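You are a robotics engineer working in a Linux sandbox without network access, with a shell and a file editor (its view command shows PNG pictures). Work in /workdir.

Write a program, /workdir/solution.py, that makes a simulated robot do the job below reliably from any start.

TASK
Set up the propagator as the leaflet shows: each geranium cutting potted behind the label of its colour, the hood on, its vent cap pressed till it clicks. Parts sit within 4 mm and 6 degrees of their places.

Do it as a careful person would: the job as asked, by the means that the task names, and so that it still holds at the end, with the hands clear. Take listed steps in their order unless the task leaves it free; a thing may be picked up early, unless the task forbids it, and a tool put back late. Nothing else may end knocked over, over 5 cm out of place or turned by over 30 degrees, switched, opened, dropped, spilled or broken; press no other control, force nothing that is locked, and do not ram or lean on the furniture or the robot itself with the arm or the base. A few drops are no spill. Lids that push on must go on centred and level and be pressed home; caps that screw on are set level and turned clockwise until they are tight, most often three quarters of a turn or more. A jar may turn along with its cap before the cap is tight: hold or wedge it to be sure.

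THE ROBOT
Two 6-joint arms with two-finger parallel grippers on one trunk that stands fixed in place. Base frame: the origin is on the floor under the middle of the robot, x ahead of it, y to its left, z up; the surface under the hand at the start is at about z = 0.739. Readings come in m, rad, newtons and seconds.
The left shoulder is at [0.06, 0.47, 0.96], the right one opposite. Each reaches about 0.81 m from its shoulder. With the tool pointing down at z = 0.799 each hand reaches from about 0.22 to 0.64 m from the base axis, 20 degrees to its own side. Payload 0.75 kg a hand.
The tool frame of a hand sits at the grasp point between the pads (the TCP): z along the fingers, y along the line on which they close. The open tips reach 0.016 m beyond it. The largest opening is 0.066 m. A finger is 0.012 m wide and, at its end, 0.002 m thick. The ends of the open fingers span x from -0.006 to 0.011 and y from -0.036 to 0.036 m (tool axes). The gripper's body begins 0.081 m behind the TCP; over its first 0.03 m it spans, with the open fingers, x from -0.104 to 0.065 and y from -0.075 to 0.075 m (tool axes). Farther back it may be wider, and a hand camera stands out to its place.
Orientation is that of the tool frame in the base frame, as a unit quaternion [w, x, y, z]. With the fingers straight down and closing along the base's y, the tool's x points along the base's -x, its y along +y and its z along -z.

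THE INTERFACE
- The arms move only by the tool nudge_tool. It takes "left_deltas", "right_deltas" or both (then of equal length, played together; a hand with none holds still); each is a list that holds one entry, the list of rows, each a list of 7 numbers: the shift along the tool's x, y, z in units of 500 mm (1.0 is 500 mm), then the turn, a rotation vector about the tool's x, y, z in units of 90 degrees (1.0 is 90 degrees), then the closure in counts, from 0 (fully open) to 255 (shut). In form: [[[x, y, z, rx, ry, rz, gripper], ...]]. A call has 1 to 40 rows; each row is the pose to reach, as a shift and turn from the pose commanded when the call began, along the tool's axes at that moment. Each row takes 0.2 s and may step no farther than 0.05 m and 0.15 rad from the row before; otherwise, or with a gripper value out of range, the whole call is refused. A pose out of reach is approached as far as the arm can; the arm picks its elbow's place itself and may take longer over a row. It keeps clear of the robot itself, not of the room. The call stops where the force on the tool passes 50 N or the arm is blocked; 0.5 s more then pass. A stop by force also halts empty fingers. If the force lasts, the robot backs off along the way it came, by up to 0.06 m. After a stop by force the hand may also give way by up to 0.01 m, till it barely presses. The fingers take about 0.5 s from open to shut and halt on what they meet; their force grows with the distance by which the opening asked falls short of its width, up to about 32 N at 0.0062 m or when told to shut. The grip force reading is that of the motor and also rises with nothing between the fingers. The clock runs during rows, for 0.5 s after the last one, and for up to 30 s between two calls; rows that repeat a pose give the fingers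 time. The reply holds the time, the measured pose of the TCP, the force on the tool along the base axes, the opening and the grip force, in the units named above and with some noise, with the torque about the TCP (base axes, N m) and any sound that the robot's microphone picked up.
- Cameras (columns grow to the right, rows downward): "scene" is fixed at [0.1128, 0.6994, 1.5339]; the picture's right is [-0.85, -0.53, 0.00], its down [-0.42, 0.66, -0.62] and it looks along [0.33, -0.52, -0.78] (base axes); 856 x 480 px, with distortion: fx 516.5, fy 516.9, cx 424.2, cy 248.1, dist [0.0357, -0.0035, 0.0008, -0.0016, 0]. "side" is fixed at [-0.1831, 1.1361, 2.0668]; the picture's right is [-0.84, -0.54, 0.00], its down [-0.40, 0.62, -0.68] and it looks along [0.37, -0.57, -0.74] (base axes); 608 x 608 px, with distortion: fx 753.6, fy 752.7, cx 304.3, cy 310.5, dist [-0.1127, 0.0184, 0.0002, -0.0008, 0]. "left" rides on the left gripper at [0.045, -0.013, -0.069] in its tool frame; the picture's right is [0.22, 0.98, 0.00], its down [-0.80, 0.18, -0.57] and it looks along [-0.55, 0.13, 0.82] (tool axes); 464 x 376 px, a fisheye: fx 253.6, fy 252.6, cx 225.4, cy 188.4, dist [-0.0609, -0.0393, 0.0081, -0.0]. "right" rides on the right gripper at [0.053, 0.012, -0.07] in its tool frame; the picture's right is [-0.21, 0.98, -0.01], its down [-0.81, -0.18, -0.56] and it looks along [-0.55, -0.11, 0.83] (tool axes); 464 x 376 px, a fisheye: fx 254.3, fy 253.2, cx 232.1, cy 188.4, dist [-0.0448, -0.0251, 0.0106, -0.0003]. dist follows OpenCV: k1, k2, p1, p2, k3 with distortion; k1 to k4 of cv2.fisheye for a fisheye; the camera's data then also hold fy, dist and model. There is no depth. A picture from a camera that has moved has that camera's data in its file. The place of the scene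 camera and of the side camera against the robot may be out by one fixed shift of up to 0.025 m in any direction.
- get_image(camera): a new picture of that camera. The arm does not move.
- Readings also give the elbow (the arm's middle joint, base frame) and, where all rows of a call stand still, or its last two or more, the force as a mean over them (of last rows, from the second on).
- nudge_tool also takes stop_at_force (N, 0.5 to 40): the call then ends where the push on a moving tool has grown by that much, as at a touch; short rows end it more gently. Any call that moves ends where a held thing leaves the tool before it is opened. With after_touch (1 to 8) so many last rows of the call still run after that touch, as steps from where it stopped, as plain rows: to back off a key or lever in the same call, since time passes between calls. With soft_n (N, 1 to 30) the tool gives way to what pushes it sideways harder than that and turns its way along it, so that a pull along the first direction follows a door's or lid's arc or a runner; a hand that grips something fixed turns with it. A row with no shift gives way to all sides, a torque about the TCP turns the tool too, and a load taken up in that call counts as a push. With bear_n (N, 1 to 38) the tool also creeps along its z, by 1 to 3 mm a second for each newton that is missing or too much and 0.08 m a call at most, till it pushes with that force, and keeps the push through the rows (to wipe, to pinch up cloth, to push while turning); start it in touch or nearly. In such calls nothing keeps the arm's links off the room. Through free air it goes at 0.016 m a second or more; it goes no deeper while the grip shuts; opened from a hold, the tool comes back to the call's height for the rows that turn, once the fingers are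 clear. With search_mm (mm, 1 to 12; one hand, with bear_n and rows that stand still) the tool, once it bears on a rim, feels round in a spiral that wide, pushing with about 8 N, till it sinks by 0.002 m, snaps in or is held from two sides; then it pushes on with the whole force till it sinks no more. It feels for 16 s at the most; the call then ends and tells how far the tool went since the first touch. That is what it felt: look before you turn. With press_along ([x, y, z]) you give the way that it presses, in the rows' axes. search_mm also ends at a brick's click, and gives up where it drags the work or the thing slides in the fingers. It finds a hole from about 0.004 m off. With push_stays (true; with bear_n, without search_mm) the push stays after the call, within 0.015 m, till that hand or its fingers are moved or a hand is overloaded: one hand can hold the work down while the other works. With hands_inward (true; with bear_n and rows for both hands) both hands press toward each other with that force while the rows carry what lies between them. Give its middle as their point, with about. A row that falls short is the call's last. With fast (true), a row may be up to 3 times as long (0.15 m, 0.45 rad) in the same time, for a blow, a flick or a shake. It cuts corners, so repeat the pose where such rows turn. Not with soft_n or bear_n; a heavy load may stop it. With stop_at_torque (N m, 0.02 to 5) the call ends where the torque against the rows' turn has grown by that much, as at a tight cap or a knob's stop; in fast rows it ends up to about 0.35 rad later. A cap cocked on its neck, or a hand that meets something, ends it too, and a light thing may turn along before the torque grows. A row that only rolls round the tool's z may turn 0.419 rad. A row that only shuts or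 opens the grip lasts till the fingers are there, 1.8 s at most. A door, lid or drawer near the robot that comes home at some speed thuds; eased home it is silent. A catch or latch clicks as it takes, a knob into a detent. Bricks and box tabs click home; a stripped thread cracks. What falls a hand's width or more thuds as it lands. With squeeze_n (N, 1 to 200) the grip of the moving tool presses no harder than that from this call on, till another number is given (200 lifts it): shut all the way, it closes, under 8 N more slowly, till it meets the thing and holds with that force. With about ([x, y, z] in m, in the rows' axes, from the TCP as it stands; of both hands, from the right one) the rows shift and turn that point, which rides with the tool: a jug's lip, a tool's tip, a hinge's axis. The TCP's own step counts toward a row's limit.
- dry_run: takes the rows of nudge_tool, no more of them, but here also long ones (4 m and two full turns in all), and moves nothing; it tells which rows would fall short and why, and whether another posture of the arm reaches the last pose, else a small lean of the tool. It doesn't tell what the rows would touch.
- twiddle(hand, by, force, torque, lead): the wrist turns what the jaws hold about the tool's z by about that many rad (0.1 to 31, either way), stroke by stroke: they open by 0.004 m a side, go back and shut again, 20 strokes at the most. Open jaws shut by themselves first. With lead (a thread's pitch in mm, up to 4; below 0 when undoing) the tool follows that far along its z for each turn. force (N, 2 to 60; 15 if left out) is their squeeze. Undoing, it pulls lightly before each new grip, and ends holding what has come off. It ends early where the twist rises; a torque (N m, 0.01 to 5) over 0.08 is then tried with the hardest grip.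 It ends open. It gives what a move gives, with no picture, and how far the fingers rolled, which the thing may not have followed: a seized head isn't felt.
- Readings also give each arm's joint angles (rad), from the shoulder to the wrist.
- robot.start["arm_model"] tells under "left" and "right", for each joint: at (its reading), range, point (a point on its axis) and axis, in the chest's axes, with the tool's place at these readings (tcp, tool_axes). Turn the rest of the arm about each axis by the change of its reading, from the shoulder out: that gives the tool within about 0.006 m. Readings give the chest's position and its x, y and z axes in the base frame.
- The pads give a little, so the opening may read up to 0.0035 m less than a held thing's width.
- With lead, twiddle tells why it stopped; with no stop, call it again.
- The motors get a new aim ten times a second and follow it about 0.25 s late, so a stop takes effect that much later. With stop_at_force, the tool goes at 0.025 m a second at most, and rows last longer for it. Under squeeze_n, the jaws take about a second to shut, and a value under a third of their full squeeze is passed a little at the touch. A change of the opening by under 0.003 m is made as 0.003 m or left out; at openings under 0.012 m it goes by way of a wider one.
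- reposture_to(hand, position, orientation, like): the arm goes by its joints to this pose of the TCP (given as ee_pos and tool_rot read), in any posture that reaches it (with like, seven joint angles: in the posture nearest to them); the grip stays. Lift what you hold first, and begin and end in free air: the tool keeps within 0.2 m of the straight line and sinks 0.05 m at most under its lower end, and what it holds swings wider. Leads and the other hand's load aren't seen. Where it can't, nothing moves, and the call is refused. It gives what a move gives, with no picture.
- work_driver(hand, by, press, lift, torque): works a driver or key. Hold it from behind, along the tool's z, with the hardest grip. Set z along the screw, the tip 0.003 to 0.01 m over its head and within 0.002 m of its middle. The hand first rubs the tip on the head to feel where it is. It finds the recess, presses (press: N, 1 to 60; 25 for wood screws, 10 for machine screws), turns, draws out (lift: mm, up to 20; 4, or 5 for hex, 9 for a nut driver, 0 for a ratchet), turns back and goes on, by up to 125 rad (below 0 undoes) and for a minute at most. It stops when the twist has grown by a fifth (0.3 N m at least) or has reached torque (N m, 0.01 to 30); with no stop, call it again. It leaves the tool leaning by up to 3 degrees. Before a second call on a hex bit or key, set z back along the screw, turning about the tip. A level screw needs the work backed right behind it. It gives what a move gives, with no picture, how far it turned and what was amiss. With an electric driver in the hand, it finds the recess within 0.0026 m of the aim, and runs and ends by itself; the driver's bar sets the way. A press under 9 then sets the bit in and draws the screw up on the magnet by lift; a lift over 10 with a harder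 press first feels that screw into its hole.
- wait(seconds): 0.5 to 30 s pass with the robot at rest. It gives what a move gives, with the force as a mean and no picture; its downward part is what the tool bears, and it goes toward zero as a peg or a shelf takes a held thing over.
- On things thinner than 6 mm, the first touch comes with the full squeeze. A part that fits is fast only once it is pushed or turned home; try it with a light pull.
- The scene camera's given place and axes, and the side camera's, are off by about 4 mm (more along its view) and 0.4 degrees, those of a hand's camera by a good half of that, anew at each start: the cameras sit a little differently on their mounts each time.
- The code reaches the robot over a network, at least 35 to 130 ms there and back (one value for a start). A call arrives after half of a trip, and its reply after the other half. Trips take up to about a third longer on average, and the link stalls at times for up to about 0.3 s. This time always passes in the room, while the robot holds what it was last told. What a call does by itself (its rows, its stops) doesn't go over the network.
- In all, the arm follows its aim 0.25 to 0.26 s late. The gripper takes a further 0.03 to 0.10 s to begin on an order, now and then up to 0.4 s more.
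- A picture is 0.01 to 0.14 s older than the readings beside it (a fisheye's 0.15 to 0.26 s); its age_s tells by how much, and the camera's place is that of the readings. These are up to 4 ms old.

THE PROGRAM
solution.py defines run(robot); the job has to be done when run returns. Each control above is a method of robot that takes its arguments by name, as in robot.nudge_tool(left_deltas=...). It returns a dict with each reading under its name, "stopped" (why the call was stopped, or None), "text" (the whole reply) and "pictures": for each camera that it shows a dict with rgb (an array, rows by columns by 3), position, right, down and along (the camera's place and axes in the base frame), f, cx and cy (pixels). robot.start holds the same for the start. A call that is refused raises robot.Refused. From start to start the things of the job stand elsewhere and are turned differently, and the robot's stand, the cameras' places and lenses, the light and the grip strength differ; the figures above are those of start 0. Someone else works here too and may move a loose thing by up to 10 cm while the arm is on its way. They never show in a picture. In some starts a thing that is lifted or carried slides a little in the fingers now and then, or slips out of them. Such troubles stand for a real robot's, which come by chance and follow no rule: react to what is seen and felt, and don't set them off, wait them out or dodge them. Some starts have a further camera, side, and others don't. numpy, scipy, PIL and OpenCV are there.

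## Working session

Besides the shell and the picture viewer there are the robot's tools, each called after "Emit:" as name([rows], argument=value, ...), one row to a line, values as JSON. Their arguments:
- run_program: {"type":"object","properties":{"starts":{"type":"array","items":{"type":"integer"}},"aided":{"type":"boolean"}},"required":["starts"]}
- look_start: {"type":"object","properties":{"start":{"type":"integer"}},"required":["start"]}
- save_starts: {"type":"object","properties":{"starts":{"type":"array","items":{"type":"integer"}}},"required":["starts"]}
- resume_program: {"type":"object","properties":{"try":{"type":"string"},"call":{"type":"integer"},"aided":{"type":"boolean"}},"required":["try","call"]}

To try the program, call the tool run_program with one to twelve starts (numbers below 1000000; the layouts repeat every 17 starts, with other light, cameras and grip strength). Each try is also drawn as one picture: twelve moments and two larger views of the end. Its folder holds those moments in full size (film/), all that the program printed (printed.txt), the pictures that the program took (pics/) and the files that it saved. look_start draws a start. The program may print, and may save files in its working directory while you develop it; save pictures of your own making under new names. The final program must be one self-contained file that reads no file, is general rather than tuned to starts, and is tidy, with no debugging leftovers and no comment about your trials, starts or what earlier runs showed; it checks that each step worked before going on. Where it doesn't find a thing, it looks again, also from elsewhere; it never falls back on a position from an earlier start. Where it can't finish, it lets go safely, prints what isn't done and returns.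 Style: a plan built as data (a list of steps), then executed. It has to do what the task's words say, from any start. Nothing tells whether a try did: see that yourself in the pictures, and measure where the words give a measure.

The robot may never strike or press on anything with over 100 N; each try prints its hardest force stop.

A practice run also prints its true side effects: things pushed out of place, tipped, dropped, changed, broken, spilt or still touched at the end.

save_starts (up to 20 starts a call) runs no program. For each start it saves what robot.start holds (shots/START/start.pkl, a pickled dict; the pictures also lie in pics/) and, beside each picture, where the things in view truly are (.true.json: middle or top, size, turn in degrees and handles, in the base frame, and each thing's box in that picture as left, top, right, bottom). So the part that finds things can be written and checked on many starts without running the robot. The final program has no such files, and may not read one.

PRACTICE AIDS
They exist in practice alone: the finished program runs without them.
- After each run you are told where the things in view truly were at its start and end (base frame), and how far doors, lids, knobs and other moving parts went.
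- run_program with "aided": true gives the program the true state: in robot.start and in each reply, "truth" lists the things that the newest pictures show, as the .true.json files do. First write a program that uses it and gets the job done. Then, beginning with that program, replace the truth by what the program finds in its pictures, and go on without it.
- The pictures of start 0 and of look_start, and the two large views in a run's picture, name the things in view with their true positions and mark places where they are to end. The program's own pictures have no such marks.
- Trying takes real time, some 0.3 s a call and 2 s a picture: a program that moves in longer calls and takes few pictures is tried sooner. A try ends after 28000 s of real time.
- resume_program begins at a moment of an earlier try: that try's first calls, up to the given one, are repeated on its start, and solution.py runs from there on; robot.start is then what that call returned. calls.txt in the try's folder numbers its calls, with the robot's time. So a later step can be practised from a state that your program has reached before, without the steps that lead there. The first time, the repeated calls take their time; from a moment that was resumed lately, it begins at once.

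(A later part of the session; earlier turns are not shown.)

```bash
cd /workdir && cat src/50_arm.py src/55_scene.py
```

```text
# ---------------------------------------------------------------- the arms

UPPER_ARM, FOREARM, HAND = np.array([0.05955, 0, 0.3]), 0.3, 0.1997
JOINT_RANGE = np.array([[-3.0, -1.0, 0.36, -2.9, 0.2, -3.0], [3.0, 1.21, 2.9, 2.9, 2.17, 3.0]])
FINGERTIP = np.array([4.1, 0, 15.85]) * MM
WIDEST = 66 * MM
ROW_TIME, TURN_RATE = 0.2, 0.65
BRISK, STEADY, GENTLE, CREEP = 0.2, 0.07, 0.025, 0.005
CLICK = re.compile("heard:.*(click|snap)")

FINGERS = {side: finger_shape(side) for side in (-1, 1)}
HAND_SHAPE = Shape(0, [box("hand", (-35, 40), (-75, 75), (-150, -81)), box("hand", (-106, -30), (-30, 30), (-150, -81)),
                    box("hand", (30, 68), (-32, 32), (-115, -62)), box("hand", (-35, 35), (-45, 45), (-235, -150))])
LINK_SHAPES = (Shape(0, [box("hand", (-30, 85), (-55, 55), (-60, 335))]), Shape(0, [box("hand", (-30, 30), (-50, 50), (0, 310))]))


def links_of(joints):
    """Poses of upper arm, forearm and tool, seen from the shoulder."""
    upper = turn(Z * joints[0]) @ turn(Y * joints[1])
    fore = upper @ pose(UPPER_ARM, rotation(Y * joints[2]))
    wrist = fore @ pose(Z * FOREARM, rotation(Z * joints[3]) @ rotation(Y * joints[4]))
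    return upper, fore, wrist @ pose(Z * HAND, rotation(Z * joints[5]))


def joints_of(tool):
    """Joint angles, elbow up, for a tool pose seen from the shoulder. Out of reach, the arm is stretched."""
    wrist = tool[:3, 3] - tool[:3, 2] * HAND
    upper, crook = np.linalg.norm(UPPER_ARM), math.atan2(UPPER_ARM[0], UPPER_ARM[2])
    bend = math.acos(np.clip((wrist @ wrist - upper ** 2 - FOREARM ** 2) / (2 * upper * FOREARM), -1, 1))
    swing = math.atan2(wrist[1], wrist[0])
    lift = (math.atan2(math.hypot(*wrist[:2]), wrist[2]) - crook
            - math.atan2(FOREARM * math.sin(bend), upper + FOREARM * math.cos(bend)))
    rest = (rotation(Z * swing) @ rotation(Y * (lift + bend + crook))).T @ tool[:3, :3]
    return np.array([swing, lift, bend + crook, math.atan2(rest[1, 2], rest[0, 2]), lean(rest),
                     math.atan2(rest[2, 1], -rest[2, 0])])


def hand_pose(fingertip, yaw, pitch=0.0):
    """The tool with its fingertips at a point: pointing down, tilted by pitch toward the direction yaw."""
    return pose(fingertip, rotation(Z * yaw) @ rotation(Y * (math.pi - pitch))) @ pose(-FINGERTIP)


def in_mm(frame):
    return frame @ np.diag([MM, MM, MM, 1])


def hand_parts(tool, gap):
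    return [(HAND_SHAPE, in_mm(tool))] + [(FINGERS[side], in_mm(tool @ pose(Y * side * gap / 2))) for side in FINGERS]


class Trouble(Exception):
    """A step went wrong in a way that calls for a fresh look."""


class Arm:
    """Moves a hand to true poses: it allows for the believed calibration and for the lag of its soft joints."""

    def __init__(self, world, robot, side):
        self.world, self.robot, self.side = world, robot, side
        self.belief = belief = world.belief
        start = robot.start
        self.outward = 1 if side == "left" else -1
        self.shoulder = pose(np.add(start["chest position"], start["arm_model"][side]["point"][1]))
        self.stand = belief.add(spread([6, 6, 1], 0.2))
        self.offsets = belief.add(np.array([0.8, 0.5, 0.5, 3, 2.5, 3.5]) * DEG)
        self.jitter = belief.add(np.zeros(6))
        self.mount = belief.add(spread([1.8, 1.8, 3], 0.25))
        self.closure, self.held, self.clicked = 0, None, False
        self._read(start)
        self._lose_command()
        self.lag = np.zeros((2, 6))
        self.direction = np.zeros(6)
        self.aim = self.joints

        self.lens = inverse(self.command) @ Picture(side, start["pictures"][side]).told
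        self.tool = Frame(belief, np.r_[self.stand, self.offsets, self.jitter], lambda state: self._links(state, self.joints)[2])
        self.fingers = [Thing(world, f"{side} finger", FINGERS[way], scaled=False) for way in FINGERS]
        for finger, way in zip(self.fingers, FINGERS):
            jaw = Frame(belief, self.tool.index, lambda state, way=way: self.tool.at(state) @ pose(Y * way * self.gap / 2))
            finger.put(jaw, np.eye(4), spread([0, 0.1, 0], 0))

    def _read(self, reply):
        mirror = np.array([-1, 1, 1, -1, 1, -1]) if self.side == "left" else 1
        self.joints = np.delete(reply[f"{self.side}_joint angles"], 2) * mirror
        self.gap = reply[f"{self.side}_finger_gap"]
        self.force = np.array(reply[f"{self.side}_ft_force"])
        self.forget_jitter()
        return reply

    def forget_jitter(self):
        self.belief.reset(self.jitter, np.full(6, 0.0008))

    def _links(self, state, joints):
        shoulder = self.shoulder @ twist(state[self.stand])
        return [shoulder @ link for link in links_of(joints + state[self.offsets] + state[self.jitter])]

    def camera(self):
        joints = self.joints
        return Frame(self.belief, np.r_[self.tool.index, self.mount],
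                     lambda state: self._links(state, joints)[2] @ self.lens @ twist(state[self.mount]))

    def screens(self, camera):
        """The arm's parts that can hide things from a camera."""
        *links, tool = self._links(self.belief.mean, self.joints)
        parts = [*zip(LINK_SHAPES, map(in_mm, links)), *hand_parts(tool, self.gap)]
        return parts[-2:] if camera == self.side else parts

    def joints_for(self, tool):
        state = self.belief.mean
        return joints_of(inverse(self.shoulder @ twist(state[self.stand])) @ tool) - state[self.offsets]

    def leeway(self, tool):
        """How far, in rad, the joints stay from their limits at this pose: negative where it is out of reach."""
        joints = self.joints_for(tool)
        return min((joints - JOINT_RANGE[0]).min(), (JOINT_RANGE[1] - joints).min())

    def overhang(self, tool):
        """How far out from the shoulder the arm's weight lies: the mean of elbow, wrist and tool."""
        _, fore, hand = links_of(self.joints_for(tool))
        return sum(math.hypot(*point[:2]) for point in (fore[:3, 3], moved(fore, Z * FOREARM), hand[:3, 3])) / 3

    def drawn_in(self, tool):
        """The pose, brought toward the shoulder as far as the arm's length requires."""
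        inward = pose(unit((self.shoulder[:3, 3] - tool[:3, 3]) * [1, 1, 0]) * 3 * MM)
        for _ in range(100):
            joints = self.joints_for(tool)
            if joints[2] > JOINT_RANGE[0, 2] and joints[1] < JOINT_RANGE[1, 1]:
                break
            tool = inward @ tool
        return tool

    def _command_for(self, joints):
        """The pose to ask for so that the joints, which sag and rub, come to rest at these angles."""
        self.direction = np.clip(self.direction + (joints - self.aim) / 0.0015, -1, 1)
        self.aim = joints
        heft = self.held.kind.heft if self.held else 0.0
        lever = np.linalg.norm(moved(links_of(joints)[1], Z * FOREARM)[:2]) * (1 + heft)
        sag = np.array([0, -4 - 45 * lever, -7 - 14 * heft, 0, 0, 0]) / 1000
        friction = np.array([2.5, 6 + 23 * lever, 4, 2, 2, 2.5]) / 1000
        learnt = self.lag.mean(0) + self.direction * (self.lag[1] - self.lag[0]) / 2
        asked = joints + sag + friction * self.direction + learnt
        return self.shoulder @ links_of(np.clip(asked, JOINT_RANGE[0] - 0.03, JOINT_RANGE[1] + 0.01))[2]

    def _learn(self):
        miss = np.clip(self.aim - self.joints, -0.03, 0.03)
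        shares = np.full((2, 6), 0.75)
        shares[int(self.direction[1] < 0), 1] = 0.2
        self.lag = np.clip(self.lag + shares * miss, -0.06, 0.06)
        self.aim = self.aim - 0.75 * miss
        self.command_known &= bool(np.abs(self.lag).max() < 0.045)

    def send(self, commands, closing=0, **options):
        """Play commanded poses, one a row, while the fingers close by so many counts a row."""
        poses = subdivided([self.command, *commands], 0.049, 0.148)
        for first in range(0, len(poses), 20):
            steps = [inverse(self.command) @ each for each in poses[first:first + 20]]
            rows = []
            for step in steps:
                self.closure = min(255, self.closure + closing)
                rows.append([*(step[:3, 3] / 0.5).tolist(), *(rotation_vector(step) / (90 * DEG)).tolist(), self.closure])
            reply = self._read(self.robot.nudge_tool(**{f"{self.side}_deltas": [rows]}, **options))
            self.command = poses[first + len(steps) - 1]
            self.clicked |= bool(CLICK.search(reply["text"]))
            self.command_known &= "out of reach" not in reply["text"]
            if reply["stopped"]:
                self._lose_command()
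                break
        return reply

    def _lose_command(self):
        self.command, self.command_known = self.shoulder @ links_of(self.joints)[2], False

    def _paced(self, path, speed):
        """Joint angles one row apart along a path, easing in and out, and slow where shoulder or elbow have far to go."""
        path = [self.drawn_in(tool) for tool in path[:1] + subdivided(path, 0.015, 0.1)]
        joints = np.array([self.joints_for(tool) for tool in path])
        steps = np.c_[list(map(gap_between, path, path[1:])), abs(np.diff(joints[:, 1:3], axis=0))]
        rates = speed, min(TURN_RATE, 20 * speed), 1.5 * speed + 0.03, 3 * speed + 0.06
        clock = np.cumsum([0, *(steps / rates).max(1) + 1e-6])
        strides = np.ones(math.ceil(clock[-1] / ROW_TIME) + 1)
        strides[[0, -1]] = 0.6, 0.4
        places = np.interp(np.cumsum(strides) / strides.sum() * clock[-1], clock, np.arange(len(path))) - 1e-9
        return [self.joints_for(blend(path[int(place)], path[int(place) + 1], place % 1)) for place in places]

    def follow(self, path, speed=STEADY, touching=False):
        """Move the tool along true poses. In free air, what it falls short by is allowed for from then on."""
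        commands = [self._command_for(joints) for joints in self._paced([self.tool.pose, *path], speed)]
        reply = self.send(commands + commands[-1:])
        if reply["stopped"]:
            raise Trouble(f"the {self.side} arm was stopped: {reply['stopped']}")
        if not touching:
            self._learn()

    def travel(self, goal):
        """Rise above everything on the table, swing over and come down to the goal."""
        if self.held or not self.command_known:
            self.follow([self._aloft(self.tool.pose)])
        if not self.command_known:
            self._renew_command()
        self.follow([*self._swing(goal), goal], self.held.kind.pace if self.held else BRISK)

    def _swing(self, goal):
        """Poses aloft that lead over a goal: evenly in the joints, and with the hand kept level if they allow it."""
        ends = [self.joints_for(self.drawn_in(self._aloft(tool))) for tool in (self.tool.pose, goal)]
        even = [self._links(self.belief.mean, joints)[2] for joints in np.clip(np.linspace(*ends, 13), *JOINT_RANGE)]
        ups = np.linspace(even[0][2, :3], even[-1][2, :3], len(even))
        level = [self.drawn_in(self._aloft(tool @ turn(arc(up, tool[2, :3])))) for tool, up in zip(even, ups)]
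        strides = np.diff([self.joints_for(tool) for tool in level], axis=0)
        return level if min(map(self.leeway, level)) > -0.02 and abs(strides).max() < 0.9 else map(self._aloft, even)

    def _aloft(self, tool):
        parts = hand_parts(tool, self.gap)
        if self.held:
            parts.append((self.held.shape, tool @ inverse(self.tool.pose) @ self.held.model))
        return raised(tool, max(0.0, self.world.ceiling() + 0.01 * bool(self.held) - lowest(parts)))

    def _renew_command(self):
        """After a stop the commanded pose is unknown: set it afresh, where the hand is."""
        x, y, z, w = Rotation.from_matrix(self.command[:3, :3]).as_quat().tolist()
        self.lag[:] = 0
        self._read(self.robot.reposture_to(hand=self.side, position=self.command[:3, 3].tolist(), orientation=[w, x, y, z]))
        self.command_known = True

    def view(self, point, swerve=0.0, pitch=0.0, distance=0.3):
        """A tool pose from which the hand's camera faces a point. swerve turns it from the shoulder's line of sight."""
        x, y, _ = point - self.shoulder[:3, 3]
        return self.facing(point, hand_pose((0, 0, 0), math.atan2(y, x) + swerve, pitch), distance)

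    def facing(self, point, tool, distance):
        """The tool pose shifted so that the hand's camera faces a point from that far."""
        return self.drawn_in(self._aloft(pose(point - moved(tool @ self.lens, Z * distance)) @ tool))

    def park(self):
        spot = self.shoulder[:3, 3] + [0.25, 0.2 * self.outward, 0.04]
        goal = hand_pose(spot, 30 * DEG * self.outward)
        if self.held:
            goal[:3, :3] = rotation(Z * (0.6 * self.outward - self.joints[0])) @ self.tool.pose[:3, :3]
            goal[:2, 3] += goal[:2, 2] * HAND / 2
        if gap_between(self.tool.pose, goal)[0] > 0.06:
            self.travel(goal)

    def open_to(self, gap):
        closure = round(255 * max(0.0, 1 - gap / WIDEST))
        if closure != self.closure:
            self.closure = closure
            self.send([self.command])

    def let_go(self, gap):
        """Open the fingers and draw them back. Should they catch inside a rim, they are first lifted out of it."""
        held_gap = self.gap
        self.open_to(gap)
        if self.gap < gap - 5 * MM:
            self.open_to(held_gap + 3 * MM)
            self.follow([raised(self.tool.pose, 0.01)], GENTLE)
            self.open_to(gap)
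        self.follow([raised(self.tool.pose @ pose(-Z * 0.04), 0.04)])
        self.open_to(WIDEST)

    def shut(self, squeeze):
        self.send([self.command] * ((255 - self.closure) // 15 + 3), closing=15, squeeze_n=squeeze)

    def press_down(self, forces):
        """Push on what lies under the fingertips, harder and harder until it clicks, and ease off again."""
        start = moved(self.tool.pose, FINGERTIP)

        def recentred(rise):
            drift = (moved(self.tool.pose, FINGERTIP) - start) * [1, 1, 0]
            return [pose((Z * rise - drift) * share) @ self.command for share in (0.25, 0.5, 0.75, 1)]

        for force in forces:
            commands = recentred(0)
            self.send(commands + commands[-1:] * 8, bear_n=force, press_along=(-self.tool.pose[2, :3]).tolist())
            if self.clicked:
                break
        for _ in range(15):
            if moved(self.tool.pose, FINGERTIP)[2] < start[2] + 0.015:
                self.send(recentred(0.012))
        self._lose_command()


# ---------------------------------------------------------------- the table and what is on it

TABLE_HEIGHT = 0.739
LEAFLET_ORDER = ("red", "white", "pink", "purple")  # from the robot's left to its right
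WELL_SEEN = 0.5
ROUND = 24


@dataclass(frozen=True)
class Grip:
    """Where the pads hold a thing (mm), the hand's yaw against it (degrees), and gaps between the pads (mm)."""
    point: tuple
    yaw: float
    width: float
    opening: float
    parting: float
    drawback: float = 0.0


@dataclass(frozen=True, eq=False)
class Kind:
    """How a kind of part is handled. Heights are mm above its seat.

    A stage of the way in tells where the leading corner is: its height, how far it is past its place along and
    across the part (mm), and by how many degrees it leads along and across."""
    turns: int  # how many turns about its upright axis leave it the same
    grips: tuple = ()
    squeeze: float = 0.0
    pace: float = 0.15  # m/s at which it is carried
    heft: float = 0.0  # the load that it adds at the shoulder, as a share of the arm's own
    overhang: float = math.inf  # of the arm, up to which the shoulder is sure to lift it
    way_in: tuple = ()
    release: float = 0.0
    play: float = 2.0  # how far off it may be at the first stage
    visibility: float = WELL_SEEN  # the least share of its edges that a picture shows
    tumbles: tuple = ()  # tilts in which it comes to rest when it falls over


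BASE = Kind(2, visibility=0.4)
RACK = Kind(2, visibility=0.4)
GRID = Kind(1, tuple(Grip((0, POT_ROW, 5.5), yaw, 20, 36, 30) for yaw in (90, -90)), squeeze=25,
            way_in=((16, -3, -3, 1.7, 5), (7.5, -3, -3, 1.7, 5), (7.5, 2.5, -3, 1.7, 5), (7.5, 1.7, -3, 0, 5),
                    (7.5, 1, 3, 0, 5), (6.5, 0.5, 1.7, 0, 0)),
            play=1.5, visibility=0.75)
POT = Kind(ROUND, (Grip((0, 0, 47), 0, 56, 66, 64),), squeeze=12, way_in=((33,),), release=2, tumbles=(78, 180))
CUTTING = Kind(ROUND, (Grip((0, 0, 36), 0, 38, 62, 58),), squeeze=6, way_in=((52,),), release=22,
               visibility=0.4, tumbles=(83,))
LABEL = Kind(2, (Grip((0, 0, 54), 0, 3, 22, 10), Grip((0, 0, 54), 90, 18, 32, 26, drawback=20)), squeeze=30,
             way_in=((32, -1.2, -0.7, 10), (25, -1.2, -0.7, 10), (25, -1.2, 0.7, 10), (25, 1.2, 0.7, 10), (24, 0.8, 0.5)),
             release=2, play=0.9, visibility=0.4, tumbles=(90,))
HOOD = Kind(1, tuple(Grip((0, 0, 107), yaw + skew, 49, 64, 60, abs(skew)) for skew in (0, -16, 16) for yaw in (90, -90)),
            squeeze=32, pace=0.06, heft=0.5, overhang=0.475,
            way_in=((11, -6, -6, 2, 5), (3, -6, -6, 2, 5), (3, 5.5, -6, 2, 5), (0.5, 3.5, -6, 0, 5),
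                    (0.5, 2, 4.5, 0, 5), (0.5, 1, 3)),
            play=3, visibility=0.3)
CAP = Kind(ROUND, (Grip((0, 0, 13), 0, 31, 48, 42),), squeeze=25,
           way_in=((9, -3.5, 0, 12), (1.5, -3.5, 0, 12), (1.5, 3, 0, 12), (1, 2)),
           release=-1, play=0.9, visibility=0.3, tumbles=(46, 180))


class Part(Thing):
    def __init__(self, world, name, shape, kind):
        super().__init__(world, name, shape)
        self.kind = kind
        self.last_parent = self.last_pose = None

    def lose(self):
        if self.root().parent:
            for part in self.family():
                part.last_pose = part.pose
        self.last_parent, self.parent = self.parent or self.last_parent, None

    def foot(self):
        return self.shape.corners[self.shape.corners[:, 2] < 1] * MM * self.world.size

    def turns(self):
        return [turn(Z * angle) for angle in np.linspace(0, 2 * math.pi, self.kind.turns, endpoint=False)]

    def rest(self, tilt=0, height=0):
        """The part's pose, at the nominal size, when it rests with that tilt on a level so many mm over the table."""
        tilted = turn(X * tilt * DEG)
        corners = self.shape.solids[0].corners if self.kind is CUTTING else self.shape.corners
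        return raised(tilted, (height - moved(tilted, corners)[:, 2].min()) * MM)

    def lay(self, parent, where):
        """Let the part ride on a parent, at a pose given in the base frame."""
        local = inverse(parent.pose) @ where
        local[:3, 3] /= self.world.size if isinstance(parent, Thing) else 1
        self.put(parent, local, np.zeros(6))

    def doubt(self, shift, tilt):
        """Allow that the part has moved on its parent by about so many mm and degrees, in the ways that it can."""
        if self.parent is self.world.table and not is_upright(self.pose):
            about, freedom = pose(self.middle), [1, 1, 0.3, 0.3, 0.3, 1]
        elif self.parent is self.world.table:
            about, freedom = pose(self.middle), [1, 1, 0.3 * (self.kind is LABEL), 0, 0, 1]
        elif isinstance(self.parent, Thing):
            about, freedom = pose(self.middle), np.ones(6)
        else:
            about, freedom = self.parent.pose @ pose(FINGERTIP), [1, 0.3, 1, 0.6, 1, 0.3]
        step = inverse(self.pose) @ about
        axes = step[:3, :3]
        root = np.block([[axes, np.cross(step[:3, 3], axes.T).T], [0 * axes, axes]]) * spread(shift, tilt) * freedom
        root[5] *= self.kind.turns != ROUND
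        self.belief.loosen(self.own, root)

    def family(self):
        """The part and all that rides on it."""
        return [self] + [rider for part in self.world.parts.values() if part.parent is self for rider in part.family()]

    def root(self):
        return self.parent.root() if isinstance(self.parent, Part) else self


class World:
    def __init__(self, robot):
        self.robot = robot
        self.belief = belief = Belief()
        self.size_index = belief.add([0.03], 0.98)[0]
        height = belief.add([0.012], TABLE_HEIGHT)
        self.table = Frame(belief, height, lambda state: pose(Z * state[height]))
        self.tabletop = np.array([[0, 0, 1]])  # bounds of the area that is known to be table
        self.arms = {side: Arm(self, robot, side) for side in ("left", "right")}
        self.fixed_cameras = {name: self._fixed_camera(Picture(name, data))
                              for name, data in robot.start["pictures"].items() if name not in self.arms}
        colours = sorted(LEAFLET_ORDER, key="white".__eq__)
        kit = [("base", base_shape(), BASE), ("grid", grid_shape(), GRID),
               *((f"{colour} pot", pot_shape(), POT) for colour in colours),
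               ("hood", hood_shape(), HOOD), ("rack", rack_shape(), RACK), ("cap", cap_shape(), CAP),
               *((f"{colour} cutting", cutting_shape(colour), CUTTING) for colour in colours),
               *((f"{colour} label", label_shape(colour), LABEL) for colour in colours)]
        self.parts = {name: Part(self, name, shape, kind) for name, shape, kind in kit}

    def _fixed_camera(self, picture):
        error = self.belief.add(spread(13, 0.5))
        return Frame(self.belief, error, lambda state: picture.told @ twist(state[error]))

    @property
    def size(self):
        return self.belief.mean[self.size_index]

    def known(self):
        return [part for part in self.parts.values() if part.root().parent]

    def standing(self):
        return [part for part in self.known() if all(part is not arm.held for arm in self.arms.values())]

    def obstacles(self, *exempt):
        return [(part.shape, part.model) for part in self.standing() if part not in exempt]

    def ceiling(self):
        """A height that clears everything on the table."""
        tops = [moved(model, shape.corners)[:, 2].max() for shape, model in self.obstacles()]
        return max([self.table.pose[2, 3] + 0.115, *tops]) + 0.025

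    def off_groove(self, label):
        """The way from the rack's groove to a label that stands on the rack."""
        rack = self.parts["rack"]
        if label.kind is not LABEL or not (rack.parent and label.parent and is_upright(label.pose)):
            return np.zeros(3)
        return rack.pose[:3, 1] * (inverse(rack.pose) @ label.pose)[1, 3]

    def make_room(self, arm):
        for other in self.arms.values():
            if other is not arm:
                other.park()

    def picture(self, camera):
        return self.situate(Picture(camera, self.robot.get_image(camera=camera)["pictures"][camera]))

    def situate(self, picture):
        picture.camera = self.fixed_cameras.get(picture.name) or self.arms[picture.name].camera()
        picture.screens = [part for arm in self.arms.values() for part in arm.screens(picture.name)]
        return picture

    def fit(self, picture, things, needed=0.0):
        """Fit things together, leaving out those that the picture doesn't bear out.

        Gives the share of their edges that was found, or None if they aren't in view."""
        fit = Fit(self, picture, things).search().refine()
        if not fit.edges:
            return None
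        support = fit.support
        overall = np.average(list(support.values()), weights=[edges.share.sum() for edges in fit.edges.values()])
        if overall >= needed:
            borne_out = [thing for thing in support if support[thing] >= min(WELL_SEEN, needed or 1)]
            if len(borne_out) < len(support):
                fit.keep(borne_out).refine((2.5, 2))
            if fit.edges:
                fit.accept()
        return overall

    def track(self, picture, part):
        """Follow a part with all that rides on it, searching wider if need be. False if it is gone, None if out of view."""
        for shift, tilt, margin in ((0, 0, 0), (8, 4, 0.1)):
            cov = self.belief.cov.copy()
            part.doubt(shift, tilt)
            needed = part.kind.visibility + margin
            support = self.fit(picture, part.family(), needed)
            if support is None and not shift:
                return None
            if support is not None and support >= needed:
                return True
            self.belief.cov = cov
        return False
```

```bash
cd /workdir && cat src/60_survey.py src/65_lookout.py
```

```text
# ---------------------------------------------------------------- finding things by their colours

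# Ranges of hue (degrees), chroma and brightness, all taken against the grey of the table.
ANY = (-999, 999)
SHADES = {
    "clay": ((9, 29), (0.45, 9), ANY), "red": ((-14, 19), (0.6, 9), ANY), "pink": ((-55, -9), (0.3, 0.78), ANY),
    "purple": ((-115, -58), (0.22, 9), ANY), "white": (ANY, (-1, 0.25), (0.35, 9)), "yellow": ((42, 70), (0.3, 9), (0, 9)),
    "green": ((108, 183), (0.1, 9), (-9, 0.1)), "wood": ((22, 52), (0.22, 0.62), (-9, 0.2)),
    "dark": (ANY, (-1, 0.6), (-9, -0.5)), "pale": (ANY, (-1, 0.18), (0.15, 9)), "clear": (ANY, (-1, 0.3), (0.1, 9)),
    "glint": (ANY, (-1, 0.25), (0.5, 9)),
}
SOFTNESS = (7, 0.08, 0.4)
CELL = 3 * MM
MAP_CORNER, MAP_CELLS = np.array([0.17, -0.5]), (230, 460)
CONVINCING = 0.22


def swatches_of(part, place):
    """What only glints while it stands shows its whole white face when it lies."""
    return [("white" if shade == "glint" and not is_upright(place) else shade, *samples)
            for shade, *samples in part.shape.swatches]


class View:
    """A picture made ready for looking up colours at points in the room."""

    def __init__(self, world, picture):
        self.picture, self.camera = picture, picture.camera.pose
        rows, columns = picture.rgb.shape[:2]
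        pixels = np.stack(np.meshgrid(np.arange(0, columns, 4), np.arange(0, rows, 4)), -1)
        self.rays = picture.rays(pixels) @ self.camera[:3, :3].T
        self.depth = np.full(pixels.shape[:2], np.inf)
        self.hide(picture.screens, 6)
        spots = np.stack(np.meshgrid(np.arange(0.3, 0.7, 0.01), np.arange(-0.2, 0.6, 0.01), world.table.pose[2, 3]), -1)
        pixels, seen = self.locate(spots.reshape(-1, 3))
        grey = np.median(lookup(picture.plain, pixels[seen]) if seen.sum() > 100 else picture.plain[picture.usable > 0], 0)
        colour = np.log(((picture.plain - 16) / np.maximum(grey - 16, 1) + 0.125) / 1.125)
        warm, green = colour @ [1, -0.5, -0.5], colour @ [0, 0.866, -0.866]
        hue = (np.degrees(np.arctan2(green, warm)) + 150) % 360 - 150
        self.features = np.float32([hue, np.hypot(warm, green), colour.mean(2)])

    def hide(self, placed, margin):
        hits = first_hits(placed, self.camera[:3, 3], self.rays.reshape(-1, 3), margin)[0]
        self.depth = np.minimum(self.depth, hits.reshape(self.depth.shape))

    def locate(self, points):
        """Pixels of points, and whether nothing known hides them."""
        local = moved(inverse(self.camera), points)
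        pixels = self.picture.project(local)
        columns, rows = np.clip(np.round(pixels / 4), 0, np.array(self.depth.shape[::-1]) - 1).astype(int).T
        return pixels, (self.depth[rows, columns] > np.linalg.norm(local, axis=-1)) & self.picture.shows(pixels)

    def likeness(self, shade):
        """How much each pixel has a shade, from 0 to 1. White is brighter than the table nearby; a glint is a thin bright line."""
        hue, chroma, brightness = self.features
        if shade == "white":
            weight = np.exp(-(brightness / 0.25) ** 2 - (chroma / 0.15) ** 2)
            level = cv2.GaussianBlur(weight * brightness, (0, 0), 16) / (cv2.GaussianBlur(weight, (0, 0), 16) + 0.01)
            brightness = 2.5 * (brightness - level)
        if shade == "glint":
            brightness = 5 * cv2.morphologyEx(cv2.dilate(brightness, np.ones((3, 3))), cv2.MORPH_TOPHAT, np.ones((11, 11)))
        result = 1
        for feature, (low, high), soft in zip((hue, chroma, brightness), SHADES[shade], SOFTNESS):
            result = result * np.clip(np.minimum(feature - low, high - feature) / soft + 0.5, 0, 1)
        return cv2.dilate(result.astype(np.float32), np.ones((3, 3)), iterations=int(shade in LEAFLET_ORDER))


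class Survey:
    """Slides a part's swatches over maps of the table that tell, level by level, where the pictures agree on a shade."""

    def __init__(self, world, pictures, known):
        self.world = world
        self.views = [View(world, picture) for picture in pictures]
        self.allow_for(known)

    def allow_for(self, parts):
        self.likeness, self.layers = {}, {}
        for view in self.views:
            view.hide([(part.shape, part.model) for part in parts], 1.5)

    def evidence(self, shade, points):
        if shade not in self.likeness:
            self.likeness[shade] = [view.likeness(shade) for view in self.views]
        total = count = 0
        for view, likeness in zip(self.views, self.likeness[shade]):
            pixels, seen = view.locate(points)
            seen &= points[:, 2] > self.world.table.pose[2, 3] - CELL
            total, count = total + lookup(likeness, pixels) * seen, count + seen
        return total / np.maximum(count, min(len(self.views), 2.5)), count > 0

    def layer(self, shade, level):
        if (shade, level) not in self.layers:
            cells = np.indices(MAP_CELLS).reshape(2, -1).T * CELL + MAP_CORNER
            points = np.c_[cells, np.full(len(cells), self.world.table.pose[2, 3] + level * 2 * CELL)]
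            self.layers[shade, level] = np.pad(self.evidence(shade, points)[0].reshape(MAP_CELLS).astype(np.float32), 80)
        return self.layers[shade, level]

    def _mean_map(self, shade, points):
        total = 0
        for x, y, level in np.round(points / [CELL, CELL, 2 * CELL]).astype(int) + [80, 80, 0]:
            total = total + self.layer(shade, level)[x:x + MAP_CELLS[0], y:y + MAP_CELLS[1]]
        return total / len(points)

    def search(self, part, rests, near, radius):
        """Likely poses, with their scores, of a part that rests in one of these ways, expected within a radius of a point."""
        world, places = self.world, []
        score, which = np.full(MAP_CELLS, -1.0), np.zeros(MAP_CELLS, int)
        for rest in rests:
            arc = 2 * math.pi / (part.kind.turns if abs(rest[2, 2]) > 0.99 else 1)
            centred = pose((rest[:3, 3] - moved(rest, part.shape.middle * MM) * [1, 1, 0]) * world.size, rest[:3, :3])
            for yaw in np.arange(0, arc, min(15 * DEG, 9 / part.shape.radius)):
                places.append(turn(Z * yaw) @ centred)
                here = np.min([self._mean_map(shade, moved(places[-1], inside[:, :3] * MM * world.size))
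                               - self._mean_map(shade, moved(places[-1], outside[:, :3] * MM * world.size))
                               for shade, inside, outside in swatches_of(part, rest)], 0)
                which[here > score] = len(places) - 1
                score = np.maximum(score, here)
        cells = np.moveaxis(np.indices(MAP_CELLS), 0, 2) * CELL + MAP_CORNER
        score -= np.maximum(0, np.linalg.norm(cells - near[:2], axis=2) - radius) * 2
        found = []
        for _ in range(8):
            peak = np.unravel_index(score.argmax(), score.shape)
            found.append((score[peak], world.table.pose @ pose([*cells[peak], 0]) @ places[which[peak]]))
            score[np.linalg.norm(cells - cells[peak], axis=2) < 18 * MM] = -1
        return found

    def score(self, part):
        """How well the pictures show a part's first shade where the part is believed to be."""
        swatches, scores = swatches_of(part, part.pose), []
        for shade, *samples in swatches:
            if shade == swatches[0][0]:
                (inside, seen), (outside, _) = (self.evidence(shade, moved(part.model, each[:, :3])) for each in samples)
                scores += [inside[seen].mean() - outside.mean()] if seen.any() else []
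        return min(scores, default=CONVINCING)

    def is_reversed(self, label):
        """Whether the word that belongs on a label's upper half shows on what is taken for its lower half."""
        halves = [corners_of(range(-4, 5), [0], range(bottom, bottom + 19)) for bottom in (7, 37)]
        unrest = np.zeros(2)
        for view in self.views:
            sights = [view.locate(moved(label.model, half)) for half in halves]
            if all(seen.all() for _, seen in sights):
                unrest += [lookup(view.picture.plain, pixels).std(0).sum() for pixels, _ in sights]
        return unrest[0] > unrest[1]


AHEAD = np.array([0.5, 0.15, TABLE_HEIGHT])
# Where each hand's camera is aimed, from the base's middle (m), with the hand's swerve and pitch (degrees).
OUTLOOKS = {
    "right": [(-0.07, -0.1, 0, 0), (-0.13, -0.22, 0, 10), (-0.09, -0.22, 55, -10), (-0.02, -0.24, -55, 10), (0.08, -0.22, 0, 15)],
    "left": [(-0.07, 0.1, 0, 0), (0.12, 0, 0, 15), (0.05, 0.15, -55, 10), (-0.02, 0.2, 55, -10), (0.08, 0.3, 0, -10),
             (0.06, 0.28, -65, -15)],
}


class Lookout:
    """Finds the parts, at first and whenever one is not where it was thought to be."""

    def __init__(self, world):
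        self.world = world

    def fixed_pictures(self):
        for arm in self.world.arms.values():
            arm.park()
        return [self.world.picture(camera) for camera in sorted(self.world.fixed_cameras)]

    def picture_of(self, arm, point, swerve, pitch, distance=0.3):
        self.world.make_room(arm)
        arm.travel(arm.view(point, swerve * DEG, pitch * DEG, distance))
        return self.world.picture(arm.side)

    def first_survey(self):
        """Calibrate all cameras on the large parts, then find the rest in all pictures together."""
        world, parts = self.world, self.world.parts
        pictures = self.fixed_pictures()
        for picture in pictures:
            self.register(picture)
        for side, outlooks in OUTLOOKS.items():
            for x, y, swerve, pitch in outlooks:
                middle = parts["base"].middle if parts["base"].parent else AHEAD
                pictures.append(self.picture_of(world.arms[side], middle + [x, y, 0], swerve, pitch))
                self.register(pictures[-1])
            world.fit(pictures[-1], world.arms[side].fingers)
        self.find(pictures, [part for part in parts.values() if not part.parent])
        feet = [moved(part.model, part.shape.corners)[:, :2] for part in world.known()]
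        if feet:
            world.tabletop = ConvexHull(np.vstack(feet)).equations

    def register(self, picture):
        """Fit a picture to the known parts, and take up further landmarks that it shows beyond doubt."""
        world = self.world
        known = world.known()
        if known and (world.fit(picture, known, WELL_SEEN) or 0) < WELL_SEEN:
            return
        for part in world.parts.values():
            if part.kind in (BASE, GRID, POT) and not part.parent:
                score, place = Survey(world, [picture], world.known()).search(part, [part.rest()], *self.whereabouts(part))[0]
                self.suppose(part, place)
                fit = Fit(world, picture, [part]).search()
                part.doubt(40, 15)
                if score > CONVINCING and fit.refine().support.get(part, 0) > max(0.65, part.kind.visibility):
                    fit.accept()
                else:
                    part.parent = None

    def whereabouts(self, part):
        """A point and a radius within which a part is to be expected."""
        parts = self.world.parts
        if part.last_parent:
            return part.last_pose[:3, 3], 0.2
        if part.kind is LABEL and parts["rack"].parent:
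            return parts["rack"].middle, 0.13
        return (parts["base"].middle, 0.42) if parts["base"].parent else (AHEAD, 0.5)

    def find(self, pictures, parts, fallen=False):
        """Take up those parts whose colours and edges agree with the pictures at some pose."""
        world, belief = self.world, self.world.belief
        survey = Survey(world, pictures, world.standing())
        for part in parts:
            levels = {RACK_PLATE * (part.kind is LABEL), *[0, 36] * fallen}
            candidates = [each for tilt in (0, *part.kind.tumbles * fallen)
                          for each in survey.search(part, [part.rest(tilt, level) for level in levels], *self.whereabouts(part))]
            if part.last_parent in world.known():
                self.suppose(part, part.last_pose)
                candidates.insert(0, (survey.score(part) + CONVINCING, part.last_pose))
            twins = [other.middle for other in world.standing() if other.kind is part.kind and other is not part]
            before, best, to_beat = (belief.mean, belief.cov), None, CONVINCING + WELL_SEEN
            for score, place in candidates:
                if score > max(CONVINCING / 2, to_beat - 1):
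                    belief.mean, belief.cov = map(np.copy, before)
                    support = self.adopt(pictures, part, place)
                    is_taken = any(np.linalg.norm(twin - part.middle) < 15 * MM for twin in twins)
                    is_seen = support > min(WELL_SEEN, part.kind.visibility) or place is part.last_pose
                    if score + support > to_beat and is_seen and not is_taken:
                        best, to_beat = place, score + support
            belief.mean, belief.cov = before
            part.parent = None
            if best is not None:
                self.adopt(pictures, part, best)
                if part.kind is LABEL and not is_upright(best) and survey.is_reversed(part):
                    self.adopt(pictures, part, pose(2 * part.middle - part.pose[:3, 3], part.pose[:3, :3]) @ turn(X * math.pi))
                survey.allow_for([part])

    def suppose(self, part, place):
        world, rack = self.world, self.world.parts["rack"]
        if part.kind is LABEL and is_upright(place) and rack.parent and np.linalg.norm(place[:3, 3] - rack.middle) < 0.1:
            place = pose(place[:3, 3], rack.pose[:3, :3])
        if part.kind in (BASE, HOOD) and place[1, 0] > 0:
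            place = place @ turn(Z * math.pi)
        part.lay(part.last_parent if place is part.last_pose else world.table, place)
        part.doubt(4, 300 / part.shape.radius)

    def adopt(self, pictures, part, place):
        """Take a part to be near a pose and fit it to the nearest pictures. Gives the share of its edges that they show."""
        self.suppose(part, place)
        supports = []
        for picture in sorted(pictures, key=lambda each: np.linalg.norm(each.camera.pose[:3, 3] - part.middle) / each.focal[0]):
            for arm in self.world.arms.values():
                arm.forget_jitter()
            support = self.world.fit(picture, part.family(), part.kind.visibility) if len(supports) < 5 else None
            supports += [] if support is None else [support]
        return sum(supports) / max(2, len(supports))

    def colour_score(self, pictures, part):
        others = [other for other in self.world.standing() if other is not part]
        return Survey(self.world, pictures, others).score(part)

    def check(self, picture, part, doubt):
        """Follow a part that may have moved by about so many mm, or give it up as lost."""
        part.doubt(doubt, doubt / (5 if part.kind is BASE else 2))
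        tracked = self.world.track(picture, part)
        if not tracked:
            needed = 0.1 if tracked is None else 0.4 if part.kind.visibility < WELL_SEEN else math.inf
            if self.colour_score([picture], part) < needed:
                part.lose()
                raise Trouble(f"the {part.name} is not where it was")
        return picture

    def shows(self, picture, part):
        support = Fit(self.world, picture, [part]).refine().support.get(part, 0)
        return support > part.kind.visibility + 0.1 or self.colour_score([picture], part) > 0.4

    def confirm(self, arm, parts):
        """See that parts are where they are thought to be, from further sides if need be. Those that aren't are lost."""
        root = parts[0].root()
        try:
            for swerve in (None, -40, 40, 0):
                if swerve is None:
                    picture = self.world.picture(arm.side)
                else:
                    picture = self.picture_of(arm, parts[0].middle, swerve, 0, 0.22)
                self.check(picture, root, 2)
                parts = [part for part in parts if not self.shows(picture, part)]
                if not parts:
                    return
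            raise Trouble(f"the {parts[0].name} is not seen in its place")
        finally:
            for part in parts[::-1]:
                part.lose()

    def find_again(self):
        """Look for the parts whose places aren't known, from more and more sides."""
        world = self.world
        pictures = self.fixed_pictures()
        for part in world.parts.values():
            for offset in ((0, 0, 0), (-0.1, 0.12, 0), (0.05, -0.15, 0)):
                if part.parent or part.kind is RACK:
                    break
                point = self.whereabouts(part)[0] + offset
                point[2] = world.table.pose[2, 3] + 0.03
                free = [arm for arm in world.arms.values() if not arm.held]
                arm = min(free, key=lambda each: np.linalg.norm(each.shoulder[:3, 3] - point))
                pictures += [self.picture_of(arm, point, swerve, pitch) for swerve, pitch in ((-60, -5), (0, -20), (60, -5))]
                self.find(pictures, [part], fallen=bool(part.kind.tumbles))
```

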